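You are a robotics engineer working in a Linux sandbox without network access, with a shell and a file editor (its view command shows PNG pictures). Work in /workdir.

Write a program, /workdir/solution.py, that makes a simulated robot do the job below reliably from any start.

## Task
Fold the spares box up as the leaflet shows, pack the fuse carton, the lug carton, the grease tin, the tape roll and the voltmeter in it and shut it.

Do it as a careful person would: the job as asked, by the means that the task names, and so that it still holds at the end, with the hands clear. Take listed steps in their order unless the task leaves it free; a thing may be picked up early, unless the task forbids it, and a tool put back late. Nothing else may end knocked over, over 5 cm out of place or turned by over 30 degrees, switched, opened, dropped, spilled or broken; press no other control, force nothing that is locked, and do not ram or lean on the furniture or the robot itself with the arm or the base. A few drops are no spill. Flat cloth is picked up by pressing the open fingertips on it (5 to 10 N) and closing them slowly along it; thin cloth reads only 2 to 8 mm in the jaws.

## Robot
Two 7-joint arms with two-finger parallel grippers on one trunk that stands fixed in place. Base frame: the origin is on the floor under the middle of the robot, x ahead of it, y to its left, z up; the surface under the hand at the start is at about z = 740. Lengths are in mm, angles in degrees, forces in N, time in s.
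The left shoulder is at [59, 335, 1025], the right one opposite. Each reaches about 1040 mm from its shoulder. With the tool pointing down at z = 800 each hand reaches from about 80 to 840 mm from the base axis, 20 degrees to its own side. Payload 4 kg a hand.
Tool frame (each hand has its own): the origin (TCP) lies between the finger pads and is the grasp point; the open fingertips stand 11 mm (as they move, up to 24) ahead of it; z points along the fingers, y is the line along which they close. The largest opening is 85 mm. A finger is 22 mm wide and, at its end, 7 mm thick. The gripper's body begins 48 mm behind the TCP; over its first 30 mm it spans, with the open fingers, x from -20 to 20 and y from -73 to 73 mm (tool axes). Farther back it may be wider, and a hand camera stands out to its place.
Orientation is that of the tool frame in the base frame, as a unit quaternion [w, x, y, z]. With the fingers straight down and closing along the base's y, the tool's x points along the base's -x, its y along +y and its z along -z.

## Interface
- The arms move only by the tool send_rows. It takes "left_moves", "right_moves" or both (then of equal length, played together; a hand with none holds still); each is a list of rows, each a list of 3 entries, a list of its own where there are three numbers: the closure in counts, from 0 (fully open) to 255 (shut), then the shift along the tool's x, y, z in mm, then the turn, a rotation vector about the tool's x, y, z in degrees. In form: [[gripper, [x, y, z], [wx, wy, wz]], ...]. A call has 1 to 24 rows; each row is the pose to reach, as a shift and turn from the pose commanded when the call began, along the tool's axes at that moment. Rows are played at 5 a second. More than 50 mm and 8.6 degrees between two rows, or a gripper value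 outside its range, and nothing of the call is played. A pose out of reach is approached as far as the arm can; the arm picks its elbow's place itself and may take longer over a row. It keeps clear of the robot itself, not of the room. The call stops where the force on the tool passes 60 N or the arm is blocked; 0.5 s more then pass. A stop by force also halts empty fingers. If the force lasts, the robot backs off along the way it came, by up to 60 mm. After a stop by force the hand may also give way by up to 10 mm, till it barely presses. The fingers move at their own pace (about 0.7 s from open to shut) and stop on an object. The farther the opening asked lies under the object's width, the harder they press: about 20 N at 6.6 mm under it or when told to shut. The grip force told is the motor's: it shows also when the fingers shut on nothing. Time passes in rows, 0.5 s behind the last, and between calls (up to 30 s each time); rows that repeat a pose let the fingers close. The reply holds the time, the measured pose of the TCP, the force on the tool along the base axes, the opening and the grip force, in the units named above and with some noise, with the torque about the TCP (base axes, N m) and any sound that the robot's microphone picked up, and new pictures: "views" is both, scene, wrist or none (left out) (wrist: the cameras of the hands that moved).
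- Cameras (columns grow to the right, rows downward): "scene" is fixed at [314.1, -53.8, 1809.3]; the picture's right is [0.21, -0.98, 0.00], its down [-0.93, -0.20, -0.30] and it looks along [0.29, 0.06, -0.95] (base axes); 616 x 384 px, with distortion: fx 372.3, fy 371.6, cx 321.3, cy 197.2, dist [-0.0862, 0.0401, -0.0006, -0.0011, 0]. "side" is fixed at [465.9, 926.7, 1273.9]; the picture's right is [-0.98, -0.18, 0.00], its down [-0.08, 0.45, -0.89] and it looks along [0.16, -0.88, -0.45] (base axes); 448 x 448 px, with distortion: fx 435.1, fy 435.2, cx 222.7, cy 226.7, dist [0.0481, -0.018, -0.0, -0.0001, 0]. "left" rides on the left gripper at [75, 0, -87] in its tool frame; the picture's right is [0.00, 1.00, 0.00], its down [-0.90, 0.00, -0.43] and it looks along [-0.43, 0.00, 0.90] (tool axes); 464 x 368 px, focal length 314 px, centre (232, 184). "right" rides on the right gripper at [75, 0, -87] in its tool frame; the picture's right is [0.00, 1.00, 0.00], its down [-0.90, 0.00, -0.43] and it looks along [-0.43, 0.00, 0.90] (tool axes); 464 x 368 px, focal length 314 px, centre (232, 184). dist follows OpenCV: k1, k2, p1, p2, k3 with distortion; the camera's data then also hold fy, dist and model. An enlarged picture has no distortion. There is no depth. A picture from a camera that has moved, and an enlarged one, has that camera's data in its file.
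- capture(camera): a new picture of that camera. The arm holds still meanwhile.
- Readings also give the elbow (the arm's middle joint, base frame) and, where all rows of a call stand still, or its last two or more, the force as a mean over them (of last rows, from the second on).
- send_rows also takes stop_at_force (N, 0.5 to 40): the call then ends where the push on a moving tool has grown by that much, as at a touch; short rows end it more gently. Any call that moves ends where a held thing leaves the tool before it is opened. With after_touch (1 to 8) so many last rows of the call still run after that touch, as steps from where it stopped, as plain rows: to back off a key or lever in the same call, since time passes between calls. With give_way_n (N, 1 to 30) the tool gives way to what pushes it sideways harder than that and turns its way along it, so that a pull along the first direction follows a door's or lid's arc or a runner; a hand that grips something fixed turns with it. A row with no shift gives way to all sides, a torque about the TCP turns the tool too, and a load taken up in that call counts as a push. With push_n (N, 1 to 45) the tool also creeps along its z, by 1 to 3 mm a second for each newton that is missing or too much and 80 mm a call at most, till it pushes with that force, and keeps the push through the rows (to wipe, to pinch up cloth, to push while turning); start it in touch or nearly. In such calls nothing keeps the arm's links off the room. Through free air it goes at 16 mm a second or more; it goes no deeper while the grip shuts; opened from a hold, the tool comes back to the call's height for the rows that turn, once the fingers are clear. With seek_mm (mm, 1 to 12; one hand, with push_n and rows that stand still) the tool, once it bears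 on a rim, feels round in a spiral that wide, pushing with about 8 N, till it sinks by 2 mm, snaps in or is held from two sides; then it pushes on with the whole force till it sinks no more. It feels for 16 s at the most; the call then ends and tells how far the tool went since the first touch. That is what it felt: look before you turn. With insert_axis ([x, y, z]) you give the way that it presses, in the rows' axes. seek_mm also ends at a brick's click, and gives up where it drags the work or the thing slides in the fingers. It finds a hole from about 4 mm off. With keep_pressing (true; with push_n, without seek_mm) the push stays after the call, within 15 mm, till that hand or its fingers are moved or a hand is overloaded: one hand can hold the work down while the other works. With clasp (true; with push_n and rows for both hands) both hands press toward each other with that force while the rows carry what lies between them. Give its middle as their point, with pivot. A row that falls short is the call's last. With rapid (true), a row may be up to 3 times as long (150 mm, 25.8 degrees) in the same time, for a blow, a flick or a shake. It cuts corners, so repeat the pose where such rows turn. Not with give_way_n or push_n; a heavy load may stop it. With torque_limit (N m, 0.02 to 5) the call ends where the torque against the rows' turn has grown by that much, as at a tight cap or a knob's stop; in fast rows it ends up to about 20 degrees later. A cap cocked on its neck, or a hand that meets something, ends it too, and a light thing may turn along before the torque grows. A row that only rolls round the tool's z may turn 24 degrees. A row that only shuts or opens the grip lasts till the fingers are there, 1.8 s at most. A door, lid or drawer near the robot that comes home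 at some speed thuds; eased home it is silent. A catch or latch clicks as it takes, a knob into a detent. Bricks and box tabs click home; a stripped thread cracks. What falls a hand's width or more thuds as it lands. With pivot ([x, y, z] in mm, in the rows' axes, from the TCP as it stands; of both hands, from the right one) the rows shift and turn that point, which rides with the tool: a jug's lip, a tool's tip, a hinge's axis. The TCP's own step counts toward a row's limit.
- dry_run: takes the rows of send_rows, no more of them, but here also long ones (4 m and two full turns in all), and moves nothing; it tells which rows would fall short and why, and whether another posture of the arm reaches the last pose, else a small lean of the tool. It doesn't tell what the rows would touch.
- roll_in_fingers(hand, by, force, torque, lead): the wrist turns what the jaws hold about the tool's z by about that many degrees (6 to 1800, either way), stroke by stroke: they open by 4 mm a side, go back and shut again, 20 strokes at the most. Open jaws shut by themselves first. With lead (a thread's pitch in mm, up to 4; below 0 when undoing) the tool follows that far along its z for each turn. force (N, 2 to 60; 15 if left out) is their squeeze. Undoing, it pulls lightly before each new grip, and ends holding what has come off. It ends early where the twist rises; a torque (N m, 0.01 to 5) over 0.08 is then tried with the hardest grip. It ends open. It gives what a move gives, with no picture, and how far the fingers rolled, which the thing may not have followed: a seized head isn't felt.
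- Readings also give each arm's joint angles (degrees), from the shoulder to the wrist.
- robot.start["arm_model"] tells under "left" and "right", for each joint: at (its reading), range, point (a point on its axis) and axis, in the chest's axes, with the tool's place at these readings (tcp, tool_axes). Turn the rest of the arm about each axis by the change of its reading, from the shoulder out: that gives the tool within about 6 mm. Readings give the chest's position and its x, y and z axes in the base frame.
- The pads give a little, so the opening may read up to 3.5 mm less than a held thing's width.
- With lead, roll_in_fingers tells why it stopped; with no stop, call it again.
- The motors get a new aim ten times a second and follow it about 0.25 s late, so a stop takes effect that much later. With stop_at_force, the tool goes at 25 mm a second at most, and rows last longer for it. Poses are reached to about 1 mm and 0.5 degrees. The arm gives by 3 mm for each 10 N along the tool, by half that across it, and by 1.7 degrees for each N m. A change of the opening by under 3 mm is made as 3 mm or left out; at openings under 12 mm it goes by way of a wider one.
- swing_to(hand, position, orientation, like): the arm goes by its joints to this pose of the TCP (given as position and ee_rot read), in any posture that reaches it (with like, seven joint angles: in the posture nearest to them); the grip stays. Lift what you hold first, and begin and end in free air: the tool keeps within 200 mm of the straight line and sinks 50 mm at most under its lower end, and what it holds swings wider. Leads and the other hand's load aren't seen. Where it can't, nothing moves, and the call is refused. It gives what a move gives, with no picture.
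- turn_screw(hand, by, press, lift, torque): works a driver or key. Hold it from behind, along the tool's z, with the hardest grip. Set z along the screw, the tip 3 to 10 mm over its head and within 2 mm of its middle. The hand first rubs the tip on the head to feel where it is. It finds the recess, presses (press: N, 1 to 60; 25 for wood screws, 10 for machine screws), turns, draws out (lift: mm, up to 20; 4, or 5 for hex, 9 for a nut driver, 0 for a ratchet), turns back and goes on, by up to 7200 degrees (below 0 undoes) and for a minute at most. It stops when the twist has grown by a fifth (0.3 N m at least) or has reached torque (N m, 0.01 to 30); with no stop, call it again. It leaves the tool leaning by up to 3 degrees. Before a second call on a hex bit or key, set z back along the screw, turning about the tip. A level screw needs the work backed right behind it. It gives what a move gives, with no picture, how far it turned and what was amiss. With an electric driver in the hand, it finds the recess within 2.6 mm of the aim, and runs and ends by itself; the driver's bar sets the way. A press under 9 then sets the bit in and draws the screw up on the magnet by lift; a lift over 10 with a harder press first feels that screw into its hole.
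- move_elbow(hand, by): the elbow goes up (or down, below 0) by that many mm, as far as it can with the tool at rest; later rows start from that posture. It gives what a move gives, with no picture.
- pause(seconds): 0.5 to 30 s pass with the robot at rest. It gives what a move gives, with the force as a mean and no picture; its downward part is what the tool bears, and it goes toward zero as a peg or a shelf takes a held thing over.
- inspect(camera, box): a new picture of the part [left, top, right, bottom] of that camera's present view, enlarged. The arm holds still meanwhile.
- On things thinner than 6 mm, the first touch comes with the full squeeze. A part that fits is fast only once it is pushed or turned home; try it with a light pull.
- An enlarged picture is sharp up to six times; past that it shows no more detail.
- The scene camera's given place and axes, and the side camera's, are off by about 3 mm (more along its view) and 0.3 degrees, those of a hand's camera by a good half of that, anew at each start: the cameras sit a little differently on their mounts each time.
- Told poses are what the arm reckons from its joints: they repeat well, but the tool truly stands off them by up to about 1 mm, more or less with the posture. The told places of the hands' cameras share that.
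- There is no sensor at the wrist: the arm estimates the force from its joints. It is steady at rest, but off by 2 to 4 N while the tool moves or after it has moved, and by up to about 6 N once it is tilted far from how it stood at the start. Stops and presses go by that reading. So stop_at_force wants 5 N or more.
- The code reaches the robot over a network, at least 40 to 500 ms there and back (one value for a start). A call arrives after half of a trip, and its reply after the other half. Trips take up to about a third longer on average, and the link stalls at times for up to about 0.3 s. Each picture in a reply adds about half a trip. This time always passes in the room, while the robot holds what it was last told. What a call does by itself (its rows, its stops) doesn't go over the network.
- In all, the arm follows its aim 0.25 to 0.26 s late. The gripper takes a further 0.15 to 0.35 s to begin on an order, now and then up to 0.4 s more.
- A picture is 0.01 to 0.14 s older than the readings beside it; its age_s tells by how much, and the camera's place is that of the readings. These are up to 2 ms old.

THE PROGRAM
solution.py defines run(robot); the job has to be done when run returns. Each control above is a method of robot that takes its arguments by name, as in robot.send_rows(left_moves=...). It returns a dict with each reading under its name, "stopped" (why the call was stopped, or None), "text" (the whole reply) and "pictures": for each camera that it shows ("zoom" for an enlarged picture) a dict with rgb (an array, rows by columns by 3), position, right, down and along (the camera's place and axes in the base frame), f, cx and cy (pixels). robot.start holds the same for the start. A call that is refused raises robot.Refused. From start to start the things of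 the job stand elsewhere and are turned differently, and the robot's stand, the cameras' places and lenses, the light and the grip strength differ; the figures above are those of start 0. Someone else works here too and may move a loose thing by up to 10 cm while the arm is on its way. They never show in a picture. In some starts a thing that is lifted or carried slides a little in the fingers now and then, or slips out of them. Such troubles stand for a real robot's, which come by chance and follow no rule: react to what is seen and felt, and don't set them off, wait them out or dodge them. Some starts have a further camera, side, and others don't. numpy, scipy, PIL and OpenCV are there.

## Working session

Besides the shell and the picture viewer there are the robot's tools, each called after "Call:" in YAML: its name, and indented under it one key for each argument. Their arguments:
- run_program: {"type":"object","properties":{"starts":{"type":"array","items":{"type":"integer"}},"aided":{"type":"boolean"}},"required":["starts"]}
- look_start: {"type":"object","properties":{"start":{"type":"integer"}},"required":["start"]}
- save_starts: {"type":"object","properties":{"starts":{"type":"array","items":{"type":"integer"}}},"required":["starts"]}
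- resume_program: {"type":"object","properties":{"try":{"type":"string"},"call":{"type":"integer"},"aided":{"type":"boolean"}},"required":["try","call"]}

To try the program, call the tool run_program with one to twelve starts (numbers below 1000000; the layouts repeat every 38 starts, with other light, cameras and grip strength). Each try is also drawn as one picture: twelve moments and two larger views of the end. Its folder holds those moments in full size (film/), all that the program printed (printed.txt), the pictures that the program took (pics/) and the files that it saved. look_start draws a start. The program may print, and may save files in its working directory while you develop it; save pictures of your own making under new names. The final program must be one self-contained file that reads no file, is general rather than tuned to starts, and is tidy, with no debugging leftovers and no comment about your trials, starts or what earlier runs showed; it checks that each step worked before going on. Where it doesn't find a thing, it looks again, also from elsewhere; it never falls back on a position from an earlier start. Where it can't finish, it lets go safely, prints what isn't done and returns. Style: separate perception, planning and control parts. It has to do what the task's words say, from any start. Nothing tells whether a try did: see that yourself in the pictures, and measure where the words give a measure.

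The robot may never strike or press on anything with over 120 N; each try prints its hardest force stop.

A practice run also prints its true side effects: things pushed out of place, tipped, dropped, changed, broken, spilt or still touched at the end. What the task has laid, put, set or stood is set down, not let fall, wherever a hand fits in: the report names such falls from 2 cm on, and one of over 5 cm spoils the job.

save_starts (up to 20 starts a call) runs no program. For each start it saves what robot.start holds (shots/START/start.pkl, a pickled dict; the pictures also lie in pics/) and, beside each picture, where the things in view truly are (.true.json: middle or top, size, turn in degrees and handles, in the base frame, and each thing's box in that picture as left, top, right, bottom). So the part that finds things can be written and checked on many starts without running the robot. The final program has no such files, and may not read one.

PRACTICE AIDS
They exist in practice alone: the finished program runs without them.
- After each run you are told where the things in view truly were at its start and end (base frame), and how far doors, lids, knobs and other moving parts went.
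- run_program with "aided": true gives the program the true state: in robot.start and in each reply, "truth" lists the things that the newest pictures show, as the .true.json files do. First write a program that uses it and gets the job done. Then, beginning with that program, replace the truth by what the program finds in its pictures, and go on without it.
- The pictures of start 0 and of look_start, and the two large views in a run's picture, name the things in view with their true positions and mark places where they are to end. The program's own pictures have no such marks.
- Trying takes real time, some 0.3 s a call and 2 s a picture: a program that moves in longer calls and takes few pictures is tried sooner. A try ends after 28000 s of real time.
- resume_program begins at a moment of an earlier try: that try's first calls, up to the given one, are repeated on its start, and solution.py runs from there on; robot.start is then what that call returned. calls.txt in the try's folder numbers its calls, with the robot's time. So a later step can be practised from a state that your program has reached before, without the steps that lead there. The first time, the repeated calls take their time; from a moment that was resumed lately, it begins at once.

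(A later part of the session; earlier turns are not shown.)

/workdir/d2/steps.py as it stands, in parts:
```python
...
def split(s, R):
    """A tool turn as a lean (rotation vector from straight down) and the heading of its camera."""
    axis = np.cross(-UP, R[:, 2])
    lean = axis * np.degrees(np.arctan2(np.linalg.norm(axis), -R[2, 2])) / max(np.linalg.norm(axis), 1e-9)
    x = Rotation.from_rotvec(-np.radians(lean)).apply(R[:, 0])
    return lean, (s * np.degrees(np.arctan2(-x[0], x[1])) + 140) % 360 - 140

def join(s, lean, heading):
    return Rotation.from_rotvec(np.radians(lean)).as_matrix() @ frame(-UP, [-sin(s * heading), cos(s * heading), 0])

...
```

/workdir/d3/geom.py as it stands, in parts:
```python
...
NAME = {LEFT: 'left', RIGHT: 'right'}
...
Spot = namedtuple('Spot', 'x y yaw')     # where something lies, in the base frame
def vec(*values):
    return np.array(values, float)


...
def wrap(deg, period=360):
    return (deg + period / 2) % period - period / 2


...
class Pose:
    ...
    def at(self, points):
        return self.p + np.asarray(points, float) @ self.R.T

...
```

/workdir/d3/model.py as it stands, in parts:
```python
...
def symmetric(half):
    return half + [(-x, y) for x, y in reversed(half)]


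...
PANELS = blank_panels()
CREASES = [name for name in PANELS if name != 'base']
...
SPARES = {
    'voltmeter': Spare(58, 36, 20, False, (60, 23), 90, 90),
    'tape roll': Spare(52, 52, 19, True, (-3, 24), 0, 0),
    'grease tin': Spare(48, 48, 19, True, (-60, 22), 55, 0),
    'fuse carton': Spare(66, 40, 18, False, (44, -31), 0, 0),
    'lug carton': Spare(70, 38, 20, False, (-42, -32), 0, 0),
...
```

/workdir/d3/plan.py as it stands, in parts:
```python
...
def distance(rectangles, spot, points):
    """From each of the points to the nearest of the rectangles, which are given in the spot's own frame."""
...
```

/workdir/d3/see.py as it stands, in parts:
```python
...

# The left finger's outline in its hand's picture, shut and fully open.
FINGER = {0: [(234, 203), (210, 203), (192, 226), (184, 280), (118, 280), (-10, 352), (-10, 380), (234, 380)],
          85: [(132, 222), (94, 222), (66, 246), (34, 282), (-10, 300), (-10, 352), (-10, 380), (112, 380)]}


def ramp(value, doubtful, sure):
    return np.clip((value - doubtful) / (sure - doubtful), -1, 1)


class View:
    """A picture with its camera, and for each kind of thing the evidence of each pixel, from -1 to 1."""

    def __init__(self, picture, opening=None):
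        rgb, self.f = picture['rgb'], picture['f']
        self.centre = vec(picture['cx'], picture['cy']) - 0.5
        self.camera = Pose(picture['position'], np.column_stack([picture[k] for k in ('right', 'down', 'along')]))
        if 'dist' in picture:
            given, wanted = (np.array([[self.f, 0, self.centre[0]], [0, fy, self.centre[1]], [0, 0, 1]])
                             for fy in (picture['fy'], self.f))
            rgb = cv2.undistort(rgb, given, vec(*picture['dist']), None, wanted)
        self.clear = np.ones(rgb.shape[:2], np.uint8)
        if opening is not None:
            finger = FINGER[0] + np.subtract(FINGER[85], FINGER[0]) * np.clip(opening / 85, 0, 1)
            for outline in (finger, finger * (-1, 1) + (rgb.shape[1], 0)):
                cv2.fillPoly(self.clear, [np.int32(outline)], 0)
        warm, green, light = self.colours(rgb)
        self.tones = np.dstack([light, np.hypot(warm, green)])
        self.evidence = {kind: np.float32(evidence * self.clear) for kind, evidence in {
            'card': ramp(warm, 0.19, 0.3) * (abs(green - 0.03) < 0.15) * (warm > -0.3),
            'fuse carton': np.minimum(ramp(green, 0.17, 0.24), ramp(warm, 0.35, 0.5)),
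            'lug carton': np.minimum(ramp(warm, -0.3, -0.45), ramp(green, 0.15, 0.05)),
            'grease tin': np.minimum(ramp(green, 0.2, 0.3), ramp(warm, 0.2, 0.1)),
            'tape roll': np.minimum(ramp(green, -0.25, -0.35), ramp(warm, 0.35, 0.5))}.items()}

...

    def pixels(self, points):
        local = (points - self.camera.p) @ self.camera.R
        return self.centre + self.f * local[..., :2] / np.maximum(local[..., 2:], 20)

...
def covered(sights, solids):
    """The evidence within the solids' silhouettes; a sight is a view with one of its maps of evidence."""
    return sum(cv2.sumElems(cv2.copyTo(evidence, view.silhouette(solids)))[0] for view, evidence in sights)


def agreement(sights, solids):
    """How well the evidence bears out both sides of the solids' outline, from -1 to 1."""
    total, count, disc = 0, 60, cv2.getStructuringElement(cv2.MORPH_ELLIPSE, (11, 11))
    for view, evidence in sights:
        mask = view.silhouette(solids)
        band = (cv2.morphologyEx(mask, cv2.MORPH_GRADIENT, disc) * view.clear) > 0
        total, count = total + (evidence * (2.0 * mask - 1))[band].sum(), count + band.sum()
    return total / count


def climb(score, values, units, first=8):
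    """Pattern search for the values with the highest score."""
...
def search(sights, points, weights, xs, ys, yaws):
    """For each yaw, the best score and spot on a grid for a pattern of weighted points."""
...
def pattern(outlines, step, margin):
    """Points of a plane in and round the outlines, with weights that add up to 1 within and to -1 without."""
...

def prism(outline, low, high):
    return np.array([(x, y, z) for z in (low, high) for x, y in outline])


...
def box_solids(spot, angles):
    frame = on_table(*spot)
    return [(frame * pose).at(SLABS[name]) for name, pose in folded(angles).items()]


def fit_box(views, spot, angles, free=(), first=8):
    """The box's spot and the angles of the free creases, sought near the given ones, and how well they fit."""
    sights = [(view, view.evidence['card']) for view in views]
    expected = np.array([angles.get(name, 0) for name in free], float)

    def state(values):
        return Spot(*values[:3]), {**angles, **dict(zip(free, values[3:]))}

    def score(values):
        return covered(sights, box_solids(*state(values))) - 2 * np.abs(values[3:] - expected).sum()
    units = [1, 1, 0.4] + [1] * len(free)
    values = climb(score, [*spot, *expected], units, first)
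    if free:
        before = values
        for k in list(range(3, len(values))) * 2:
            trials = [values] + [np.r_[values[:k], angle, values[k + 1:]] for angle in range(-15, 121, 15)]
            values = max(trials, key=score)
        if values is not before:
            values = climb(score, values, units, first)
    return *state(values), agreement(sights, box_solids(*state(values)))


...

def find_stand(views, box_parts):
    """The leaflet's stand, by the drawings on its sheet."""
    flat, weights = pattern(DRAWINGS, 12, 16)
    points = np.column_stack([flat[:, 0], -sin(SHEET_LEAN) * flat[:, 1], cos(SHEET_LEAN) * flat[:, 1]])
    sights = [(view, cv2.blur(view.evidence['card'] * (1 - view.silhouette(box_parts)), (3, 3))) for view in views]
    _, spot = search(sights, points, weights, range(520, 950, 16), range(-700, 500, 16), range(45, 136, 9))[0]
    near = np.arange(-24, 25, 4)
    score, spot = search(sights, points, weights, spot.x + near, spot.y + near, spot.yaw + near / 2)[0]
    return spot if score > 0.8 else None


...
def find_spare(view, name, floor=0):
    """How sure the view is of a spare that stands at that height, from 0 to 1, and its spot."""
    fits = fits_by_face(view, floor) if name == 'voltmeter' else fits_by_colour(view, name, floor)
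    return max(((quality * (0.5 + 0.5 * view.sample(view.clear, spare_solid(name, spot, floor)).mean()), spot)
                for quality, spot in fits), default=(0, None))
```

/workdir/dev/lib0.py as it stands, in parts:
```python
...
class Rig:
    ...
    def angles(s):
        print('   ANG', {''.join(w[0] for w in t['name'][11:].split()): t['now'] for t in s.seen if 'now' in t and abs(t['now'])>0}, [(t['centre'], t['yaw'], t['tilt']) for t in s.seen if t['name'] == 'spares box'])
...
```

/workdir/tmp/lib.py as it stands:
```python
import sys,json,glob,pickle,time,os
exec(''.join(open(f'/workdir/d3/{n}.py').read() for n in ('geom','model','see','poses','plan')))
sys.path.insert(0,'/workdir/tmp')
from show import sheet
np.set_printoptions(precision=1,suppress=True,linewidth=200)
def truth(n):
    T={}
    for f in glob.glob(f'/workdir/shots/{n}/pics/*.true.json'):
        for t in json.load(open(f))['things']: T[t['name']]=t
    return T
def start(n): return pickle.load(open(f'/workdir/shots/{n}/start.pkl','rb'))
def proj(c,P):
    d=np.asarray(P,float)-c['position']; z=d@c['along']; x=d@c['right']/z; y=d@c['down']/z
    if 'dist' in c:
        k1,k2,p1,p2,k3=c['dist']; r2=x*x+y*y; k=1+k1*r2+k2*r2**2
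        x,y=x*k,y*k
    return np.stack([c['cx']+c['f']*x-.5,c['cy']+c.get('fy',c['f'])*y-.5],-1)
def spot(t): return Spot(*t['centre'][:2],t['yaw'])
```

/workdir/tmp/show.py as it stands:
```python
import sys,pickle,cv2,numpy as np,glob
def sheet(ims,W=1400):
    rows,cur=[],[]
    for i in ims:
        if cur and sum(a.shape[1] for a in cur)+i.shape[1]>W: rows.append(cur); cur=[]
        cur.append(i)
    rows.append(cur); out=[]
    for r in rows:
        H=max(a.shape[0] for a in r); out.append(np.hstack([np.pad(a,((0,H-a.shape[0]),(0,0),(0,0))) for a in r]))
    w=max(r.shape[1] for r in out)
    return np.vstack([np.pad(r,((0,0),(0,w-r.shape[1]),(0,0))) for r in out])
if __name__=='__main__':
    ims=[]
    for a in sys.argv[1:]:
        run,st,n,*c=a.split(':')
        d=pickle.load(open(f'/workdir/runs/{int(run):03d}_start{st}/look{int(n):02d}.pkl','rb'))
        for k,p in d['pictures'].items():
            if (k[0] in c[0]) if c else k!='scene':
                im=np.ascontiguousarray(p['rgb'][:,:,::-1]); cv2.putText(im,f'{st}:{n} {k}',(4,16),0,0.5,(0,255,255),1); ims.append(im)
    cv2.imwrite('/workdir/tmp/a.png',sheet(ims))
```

```bash
cd /workdir; python - <<'E'
s=open('d3/see.py').read()
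a=s.index("# The left finger's outline"); b=s.index("def ramp")
s=s[:a]+'''# The left finger's outline in its hand's picture, shut and fully open.
FINGER = {0: [(234, 203), (210, 203), (192, 226), (184, 280), (118, 280), (-10, 352), (-10, 380), (234, 380)],
          85: [(128, 222), (94, 222), (66, 246), (34, 282), (-10, 300), (-10, 352), (-10, 380), (106, 380)]}
# The shut pads and fingers in their camera's frame, as outlines at one distance.
SHUT_FINGERS = [symmetric([(5.5, 11.8), (6.5, 30)]), symmetric([(10.4, 16.8), (13, 19.3), (15, 30)])]
FINGER_DISTANCE = 125


'''+s[b:]
s=s.replace('''        self.evidence = {kind: np.float32(evidence * self.clear) for kind, evidence in {
            'card': ramp(warm, 0.19, 0.3) * (abs(green - 0.03) < 0.15) * (warm > -0.3),
''','''        brown = (abs(green - 0.03) < 0.15) * (warm > -0.3)
        card = ramp(warm, 0.19, 0.3) * brown
        self.evidence = {kind: np.float32(evidence * self.clear) for kind, evidence in {
            'card': card,
            'card edge': cv2.dilate(0.3 * card + 0.7 * self.contrast(warm.clip(0, 0.45) * brown), disc(3)),
''')
s=s.replace('''    def pixels(self, points):''','''    def contrast(self, tone):
        around, weight = (cv2.GaussianBlur(np.float32(layer * self.clear), (0, 0), 7) for layer in (tone, 1))
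        return ramp(tone - around / (weight + 0.001), 0, 0.08)

    def pixels(self, points):''')
s=s.replace('''class View:''','''def disc(size):
    return cv2.getStructuringElement(cv2.MORPH_ELLIPSE, (size, size))


class View:''')
s=s.replace('''    total, count, disc = 0, 60, cv2.getStructuringElement(cv2.MORPH_ELLIPSE, (11, 11))''','''    total, count = 0, 60''').replace("cv2.MORPH_GRADIENT, disc)","cv2.MORPH_GRADIENT, disc(11))")
a=s.index("def fit_box"); b=s.index("def find_stand")
s=s[:a]+'''def mount_error(view):
    """How far a hand's camera stands off its told place, in its own axes, by its shut fingers against the card."""
    evidence = -view.evidence['card']
    evidence[240:] = 0

    def score(shift):
        return covered([(view, evidence)], [view.camera.at(prism(outline - shift, FINGER_DISTANCE)) for outline in SHUT_FINGERS])
    shift = climb(score, [0, 0], [0.5, 0.5], 4)
    return vec(*shift, 0) * (np.abs(shift).max() < 5)


def fit_box(views, spot, angles, free=()):
    """The box's spot and the angles of the free creases, sought near the given ones, and how well they fit."""
    areas, edges = ([(view, view.evidence[kind]) for view in views] for kind in ('card', 'card edge'))
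    expected = np.array([angles.get(name, 0) for name in free], float)

    def state(values):
        return Spot(*values[:3]), {**angles, **dict(zip(free, values[3:]))}

    def score(values, sights=areas):
        return covered(sights, box_solids(*state(values))) - 2 * np.abs(values[3:] - expected).sum()
    units = [1, 1, 0.4] + [1] * len(free)
    values = climb(score, [*spot, *expected], units)
    for k in list(range(3, len(values))) * 2:
        values = max([values] + [np.r_[values[:k], angle, values[k + 1:]] for angle in range(-15, 106, 15)], key=score)
    values = climb(lambda values: score(values, edges), climb(score, values, units, 4), units, 2)
    return *state(values), agreement(areas, box_solids(*state(values)))


def find_blank(views, close_views):
    """The flat blank, wherever it lies and however it is turned."""
    points, weights = pattern([panel.outline for panel in PANELS.values()], 32, 40)
    sights = [(view, cv2.blur(view.evidence['card'], (9, 9))) for view in views]
    found = search(sights, prism(points, 0), weights, range(250, 900, 25), range(-450, 451, 25), range(0, 360, 10))
    best = found[0][1]
    reverse = next(spot for _, spot in found if abs(wrap(spot.yaw - best.yaw)) > 135)
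    spot = max((fit_box(views, spot, {}) for spot in (best, reverse)), key=lambda fit: fit[2])[0]
    spot, _, quality = fit_box(close_views, spot, {})
    return spot if quality > 0.45 else None


'''+s[b:]
s=s.replace('''def prism(outline, low, high):
    return np.array([(x, y, z) for z in (low, high) for x, y in outline])''','''def prism(outline, *heights):
    return np.array([(x, y, z) for z in heights for x, y in outline])''')
s=s.replace('''    def __init__(self, picture, opening=None):''','''    def __init__(self, picture, opening=None, mount=(0, 0, 0)):''')
s=s.replace('''        if 'dist' in picture:''','''        self.camera.p = self.camera.at(mount)
        if 'dist' in picture:''')
open('d3/see.py','w').write(s)
E
cat > tmp/e6.py <<'E'
exec(open('/workdir/tmp/lib.py').read())
short=lambda k:''.join(w[0] for w in k.split())
C={}
for f in sorted(glob.glob('/workdir/runs/03[01]*/look*.pkl')):
    d=pickle.load(open(f,'rb'))
    if d['kind']!='box': continue
    T=d['truth']; ts=spot(T['spares box']); ta={k[11:]:t['now'] for k,t in T.items() if 'now' in t}
    pa={k:round(v/5)*5 for k,v in d['prior']['angles'].items()}
    free=[k for k in CREASES if abs(ta.get(k,0)-pa.get(k,0))>7]
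    if any('lid' in k for k in free): free=list(dict.fromkeys(free+['back wall']))
    if ta['left side']<50: free=['left side','right side']
    elif any('ear' in k for k in free): free=[k for k in CREASES if 'ear' in k or 'side' in k]
    else: continue
    for s,c in NAME.items():
        if (f[:-11],s) not in C: C[f[:-11],s]=mount_error(View(d['pictures'][c])); print(C[f[:-11],s],end='')
    V=[View(d['pictures'][c],d['hands'][s][2],C[f[:-11],s]) for s,c in NAME.items()]
    t0=time.process_time()
    ex={**pa,**{k:round(ta[k]/20)*20 for k in free}}
    if ta['left side']<50: ex.update({k:8 for k in free})
    p,a,q=fit_box(V,Spot(*d['prior']['box']),ex,free)
    print(f[14:-4],f'q{q:.2f}',np.round([p.x-ts.x,p.y-ts.y,wrap(p.yaw-ts.yaw)],1),' '.join(f'{short(k)}={ta[k]:.0f}/{a[k]:.0f}' for k in free),f'{time.process_time()-t0:.1f}s')
E
python tmp/e6.py
```

```text
[-1.9 -2.   0. ][0.5 0.  0. ]030_start0/look09 q0.68 [-2.2  0.  -0.3] ls=16/20 rs=1/1 0.2s
030_start0/look10 q0.68 [-2.   0.8 -0.2] ls=18/22 rs=15/16 0.2s
030_start0/look11 q0.68 [-2.5  0.2 -0.2] ls=84/84 lfe=-12/-14 lbe=-12/-11 rs=84/86 rfe=-12/-12 rbe=-12/-10 0.5s
030_start0/look12 q0.70 [-2.   0.  -0.1] ls=79/80 lfe=88/90 lbe=88/84 rs=84/86 rfe=-12/-12 rbe=-12/-11 0.5s
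030_start0/look13 q0.70 [-2.8  1.  -0.3] ls=79/80 lfe=88/89 lbe=88/84 rs=79/80 rfe=88/91 rbe=88/84 0.5s
[0.8 0.  0. ][0.4 1.5 0. ]030_start4/look04 q0.63 [1.  0.  0.4] ls=16/10 rs=1/8 0.1s
030_start4/look05 q0.64 [-0.8 -1.   0.4] ls=18/11 rs=16/27 0.2s
030_start4/look06 q0.61 [0.8 0.  0.1] ls=84/90 lfe=-14/-14 lbe=-13/-16 rs=84/82 rfe=-14/-13 rbe=-14/-12 0.4s
030_start4/look07 q0.64 [ 0.  -0.5  0.5] ls=77/77 lfe=87/94 lbe=88/87 rs=84/84 rfe=-14/-13 rbe=-14/-14 0.4s
030_start4/look08 q0.63 [0.  0.  0.3] ls=77/78 lfe=87/93 lbe=88/88 rs=79/79 rfe=87/81 rbe=88/88 0.4s
[ 0.1 -1.2  0. ][-1.9  0.8  0. ]031_start23/look22 q0.71 [-0.8  0.   0.4] ls=17/14 rs=1/-2 0.2s
031_start23/look23 q0.73 [-0.8 -0.8  0.4] ls=17/14 rs=16/12 0.2s
031_start23/look24 q0.69 [-0.2  0.   0.3] ls=84/86 lfe=-12/-12 lbe=-12/-12 rs=85/86 rfe=-16/-18 rbe=-16/-15 0.4s
031_start23/look25 q0.68 [0.  0.  0.3] ls=78/79 lfe=89/90 lbe=86/86 rs=85/86 rfe=-16/-17 rbe=-16/-15 0.4s
031_start23/look26 q0.68 [ 0.5 -0.8  0.4] ls=78/79 lfe=89/90 lbe=86/86 rs=82/82 rfe=86/87 rbe=87/86 0.5s
[-1.5  0.   0. ][-0.4  0.8  0. ]031_start24/look16 q0.65 [-0.8 -0.5 -0.4] ls=15/15 rs=1/-1 0.2s
031_start24/look17 q0.66 [-1.  -1.  -0.4] ls=17/17 rs=16/13 0.2s
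031_start24/look18 q0.66 [-1.5  0.8 -0.6] ls=84/86 lfe=-12/-11 lbe=-12/-11 rs=85/85 rfe=-16/-17 rbe=-16/-14 0.4s
031_start24/look19 q0.68 [-1.5  0.  -0.5] ls=77/78 lfe=87/91 lbe=87/84 rs=85/86 rfe=-16/-16 rbe=-16/-14 0.5s
031_start24/look20 q0.66 [-1.   0.2 -0.5] ls=77/79 lfe=87/90 lbe=87/84 rs=78/79 rfe=87/87 rbe=86/86 0.5s
[ 0.1 -2.   0. ][-2.8 -0.1  0. ]031_start33/look11 q0.67 [-0.8 -0.5  0.2] ls=16/19 rs=1/2 0.2s
031_start33/look12 q0.69 [-1.  -0.2  0.2] ls=17/18 rs=15/16 0.2s
031_start33/look13 q0.72 [0.  0.  0.1] ls=84/84 lfe=-12/-11 lbe=-12/-12 rs=84/85 rfe=-14/-15 rbe=-14/-13 0.4s
031_start33/look14 q0.72 [-1.  -1.   0.2] ls=78/79 lfe=88/86 lbe=88/90 rs=84/85 rfe=-14/-14 rbe=-14/-13 0.4s
031_start33/look15 q0.71 [-0.2  0.5  0. ] ls=78/80 lfe=88/84 lbe=88/91 rs=78/77 rfe=88/90 rbe=87/84 0.5s
[0.9 0.  0. ][0.4 1.5 0. ]031_start4/look04 q0.65 [ 0.  -0.2 -0.2] ls=16/9 rs=1/7 0.2s
031_start4/look05 q0.66 [0.  0.2 0. ] ls=18/10 rs=16/24 0.2s
031_start4/look06 q0.61 [-0.5 -0.8  0. ] ls=84/87 lfe=-14/-16 lbe=-14/-14 rs=84/82 rfe=-12/-10 rbe=-12/-10 0.5s
031_start4/look07 q0.65 [ 0.5 -0.5  0. ] ls=78/81 lfe=88/93 lbe=88/88 rs=84/84 rfe=-12/-13 rbe=-12/-12 0.4s
031_start4/look08 q0.62 [ 0.   0.  -0.2] ls=78/82 lfe=88/92 lbe=88/89 rs=78/76 rfe=87/82 rbe=89/88 0.4s
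[1.2 1.2 0. ][ 1.1 -0.1  0. ]031_start7/look09 q0.58 [ 0.2 -0.5  0.3] ls=16/12 rs=1/0 0.2s
031_start7/look10 q0.60 [ 0.  -0.2  0.2] ls=17/13 rs=15/14 0.2s
031_start7/look11 q0.61 [-0.5 -0.2  0.2] ls=84/85 lfe=-12/-12 lbe=-12/-12 rs=84/86 rfe=-12/-13 rbe=-12/-12 0.4s
031_start7/look12 q0.59 [-0.5  0.   0.2] ls=80/80 lfe=87/92 lbe=88/88 rs=84/86 rfe=-12/-13 rbe=-12/-11 0.5s
031_start7/look13 q0.59 [-0.5 -0.5  0. ] ls=80/82 lfe=87/90 lbe=88/90 rs=78/80 rfe=88/91 rbe=87/84 0.4s
```

```bash
cd /workdir; grep -h "^look" runs/031_start4/log.txt | tail -4 | cut -c1-220; grep -h "^look" runs/031_start24/log.txt | tail -3 | cut -c1-220; grep -h "stop\|left the" runs/031_start*/log.txt | cut -c100-420 | head; cat > tmp/e10.py <<'E'
exec(open('/workdir/tmp/lib.py').read())
for n in (1,4,12,14,17,26,35,22):
    st=start(n); v=View(st['pictures']['scene']); print(n,[ (round(q,2),np.round(p)) for q,p in [find_spare(v,'voltmeter' if n!=22 else 'tape roll')]],st['left_position'],st['right_position'])
P=np.array([truth(n)[k]['centre'][:2] for n in range(38) for k in SPARES]); print(P.min(0),P.max(0))
E
python tmp/e10.py; grep -rh "grew\|grown" runs/*/printed.txt | head -3
```

```text
look32 #172 354s/487 spare lug carton [461.0, 22.0, 753.0] -88.0 0 76.8
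look33 #176 358s/493 box rs=89 rbe=88 rfe=90 bw=15 rlw=85 fw=89 wt=82 iw=97 ls=89 lbe=88 lfe=90 llw=91 lf=59 B495,-18,741/-88/0
look34 #182 372s/517 box rs=90 rbe=90 rfe=90 bw=15 rlw=87 fw=89 l=57 wt=94 iw=85 ls=89 lbe=88 lfe=90 llw=91 lf=59 B495,-18,741/-88/0
look35 #193 397s/568 box rs=90 rbe=89 rfe=90 bw=87 rlw=88 fw=89 l=95 wt=94 iw=85 ls=90 lbe=89 lfe=90 llw=91 lf=84 B494,-18,741/-88/0
look45 #218 432s/590 box rbe=86 bw=16 rs=89 rlw=86 rfe=90 fw=89 lbe=87 iw=98 lfe=90 wt=81 lf=59 llw=87 ls=89 B498,-112,741/-88/0
look46 #224 445s/620 box rbe=90 bw=16 rs=89 rlw=86 l=56 rfe=90 fw=89 lbe=87 iw=95 lfe=91 wt=84 lf=59 llw=87 ls=89 B498,-112,741/-88/0
look47 #235 469s/677 box rbe=90 bw=89 rs=89 rlw=88 l=93 rfe=90 fw=89 lbe=90 iw=95 lfe=90 wt=84 lf=87 llw=88 ls=89 B496,-112,741/-88/0
rfe=90 rs=90 rbe=87 iw=65 fw=88 wt=88 lfe=90 B499,-99,742/-90/0 stopped in row 8 (left hand): the held thing left the tool; the commanded pose is now the measured one
rbe=86 rfe=86 iw=60 lfe=88 wt=44 ls=84 fw=51 B551,-103,741/-109/0 stopped in row 4 (left hand): the held thing left the tool; the commanded pose is now the measured one
 rfe=90 rs=90 rbe=86 iw=71 fw=88 wt=84 lfe=89 B499,-108,742/-90/0 stopped in row 8 (left hand): the held thing left the tool; the commanded pose is now the measured one
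e=90 rs=90 rbe=89 iw=68 fw=89 wt=88 lfe=90 B502,-17,742/-90/0 stopped in row 7 (left hand): the held thing left the tool; the commanded pose is now the measured one
e=90 rs=90 rbe=89 iw=69 fw=88 wt=83 lfe=90 B502,-17,742/-90/0 stopped in row 2 (left hand): the held thing left the tool; the commanded pose is now the measured one
1 [(np.float64(0.69), array([605., 315., 267.]))] [508.7, 191.7, 1050.7] [514.1, -173.6, 1033.5]
4 [(np.float64(0.73), array([ 694., -129.,   91.]))] [514.7, 358.3, 1037.6] [529.7, -120.8, 981.2]
12 [(np.float64(0.78), array([676., 322.,  86.]))] [540.2, 318.8, 993.7] [511.0, -185.5, 1011.9]
14 [(np.float64(0.71), array([652., 192., 268.]))] [512.9, 179.6, 1040.1] [489.7, -237.3, 992.0]
17 [(np.float64(0.69), array([686., 126., 261.]))] [528.5, 127.0, 1028.7] [455.0, -297.8, 1057.1]
26 [(np.float64(0.66), array([677., 382., 265.]))] [510.1, 364.6, 1047.8] [450.2, -94.4, 1050.9]
35 [(np.float64(0.54), array([1103.,  560.,   84.]))] [440.9, 131.9, 1081.1] [484.9, -245.4, 1027.3]
22 [(np.float64(0.79), array([-656.,  -50.,  169.]))] [456.9, 52.1, 986.2] [464.4, -283.1, 1057.2]
[ 277. -432.] [756. 455.]
```

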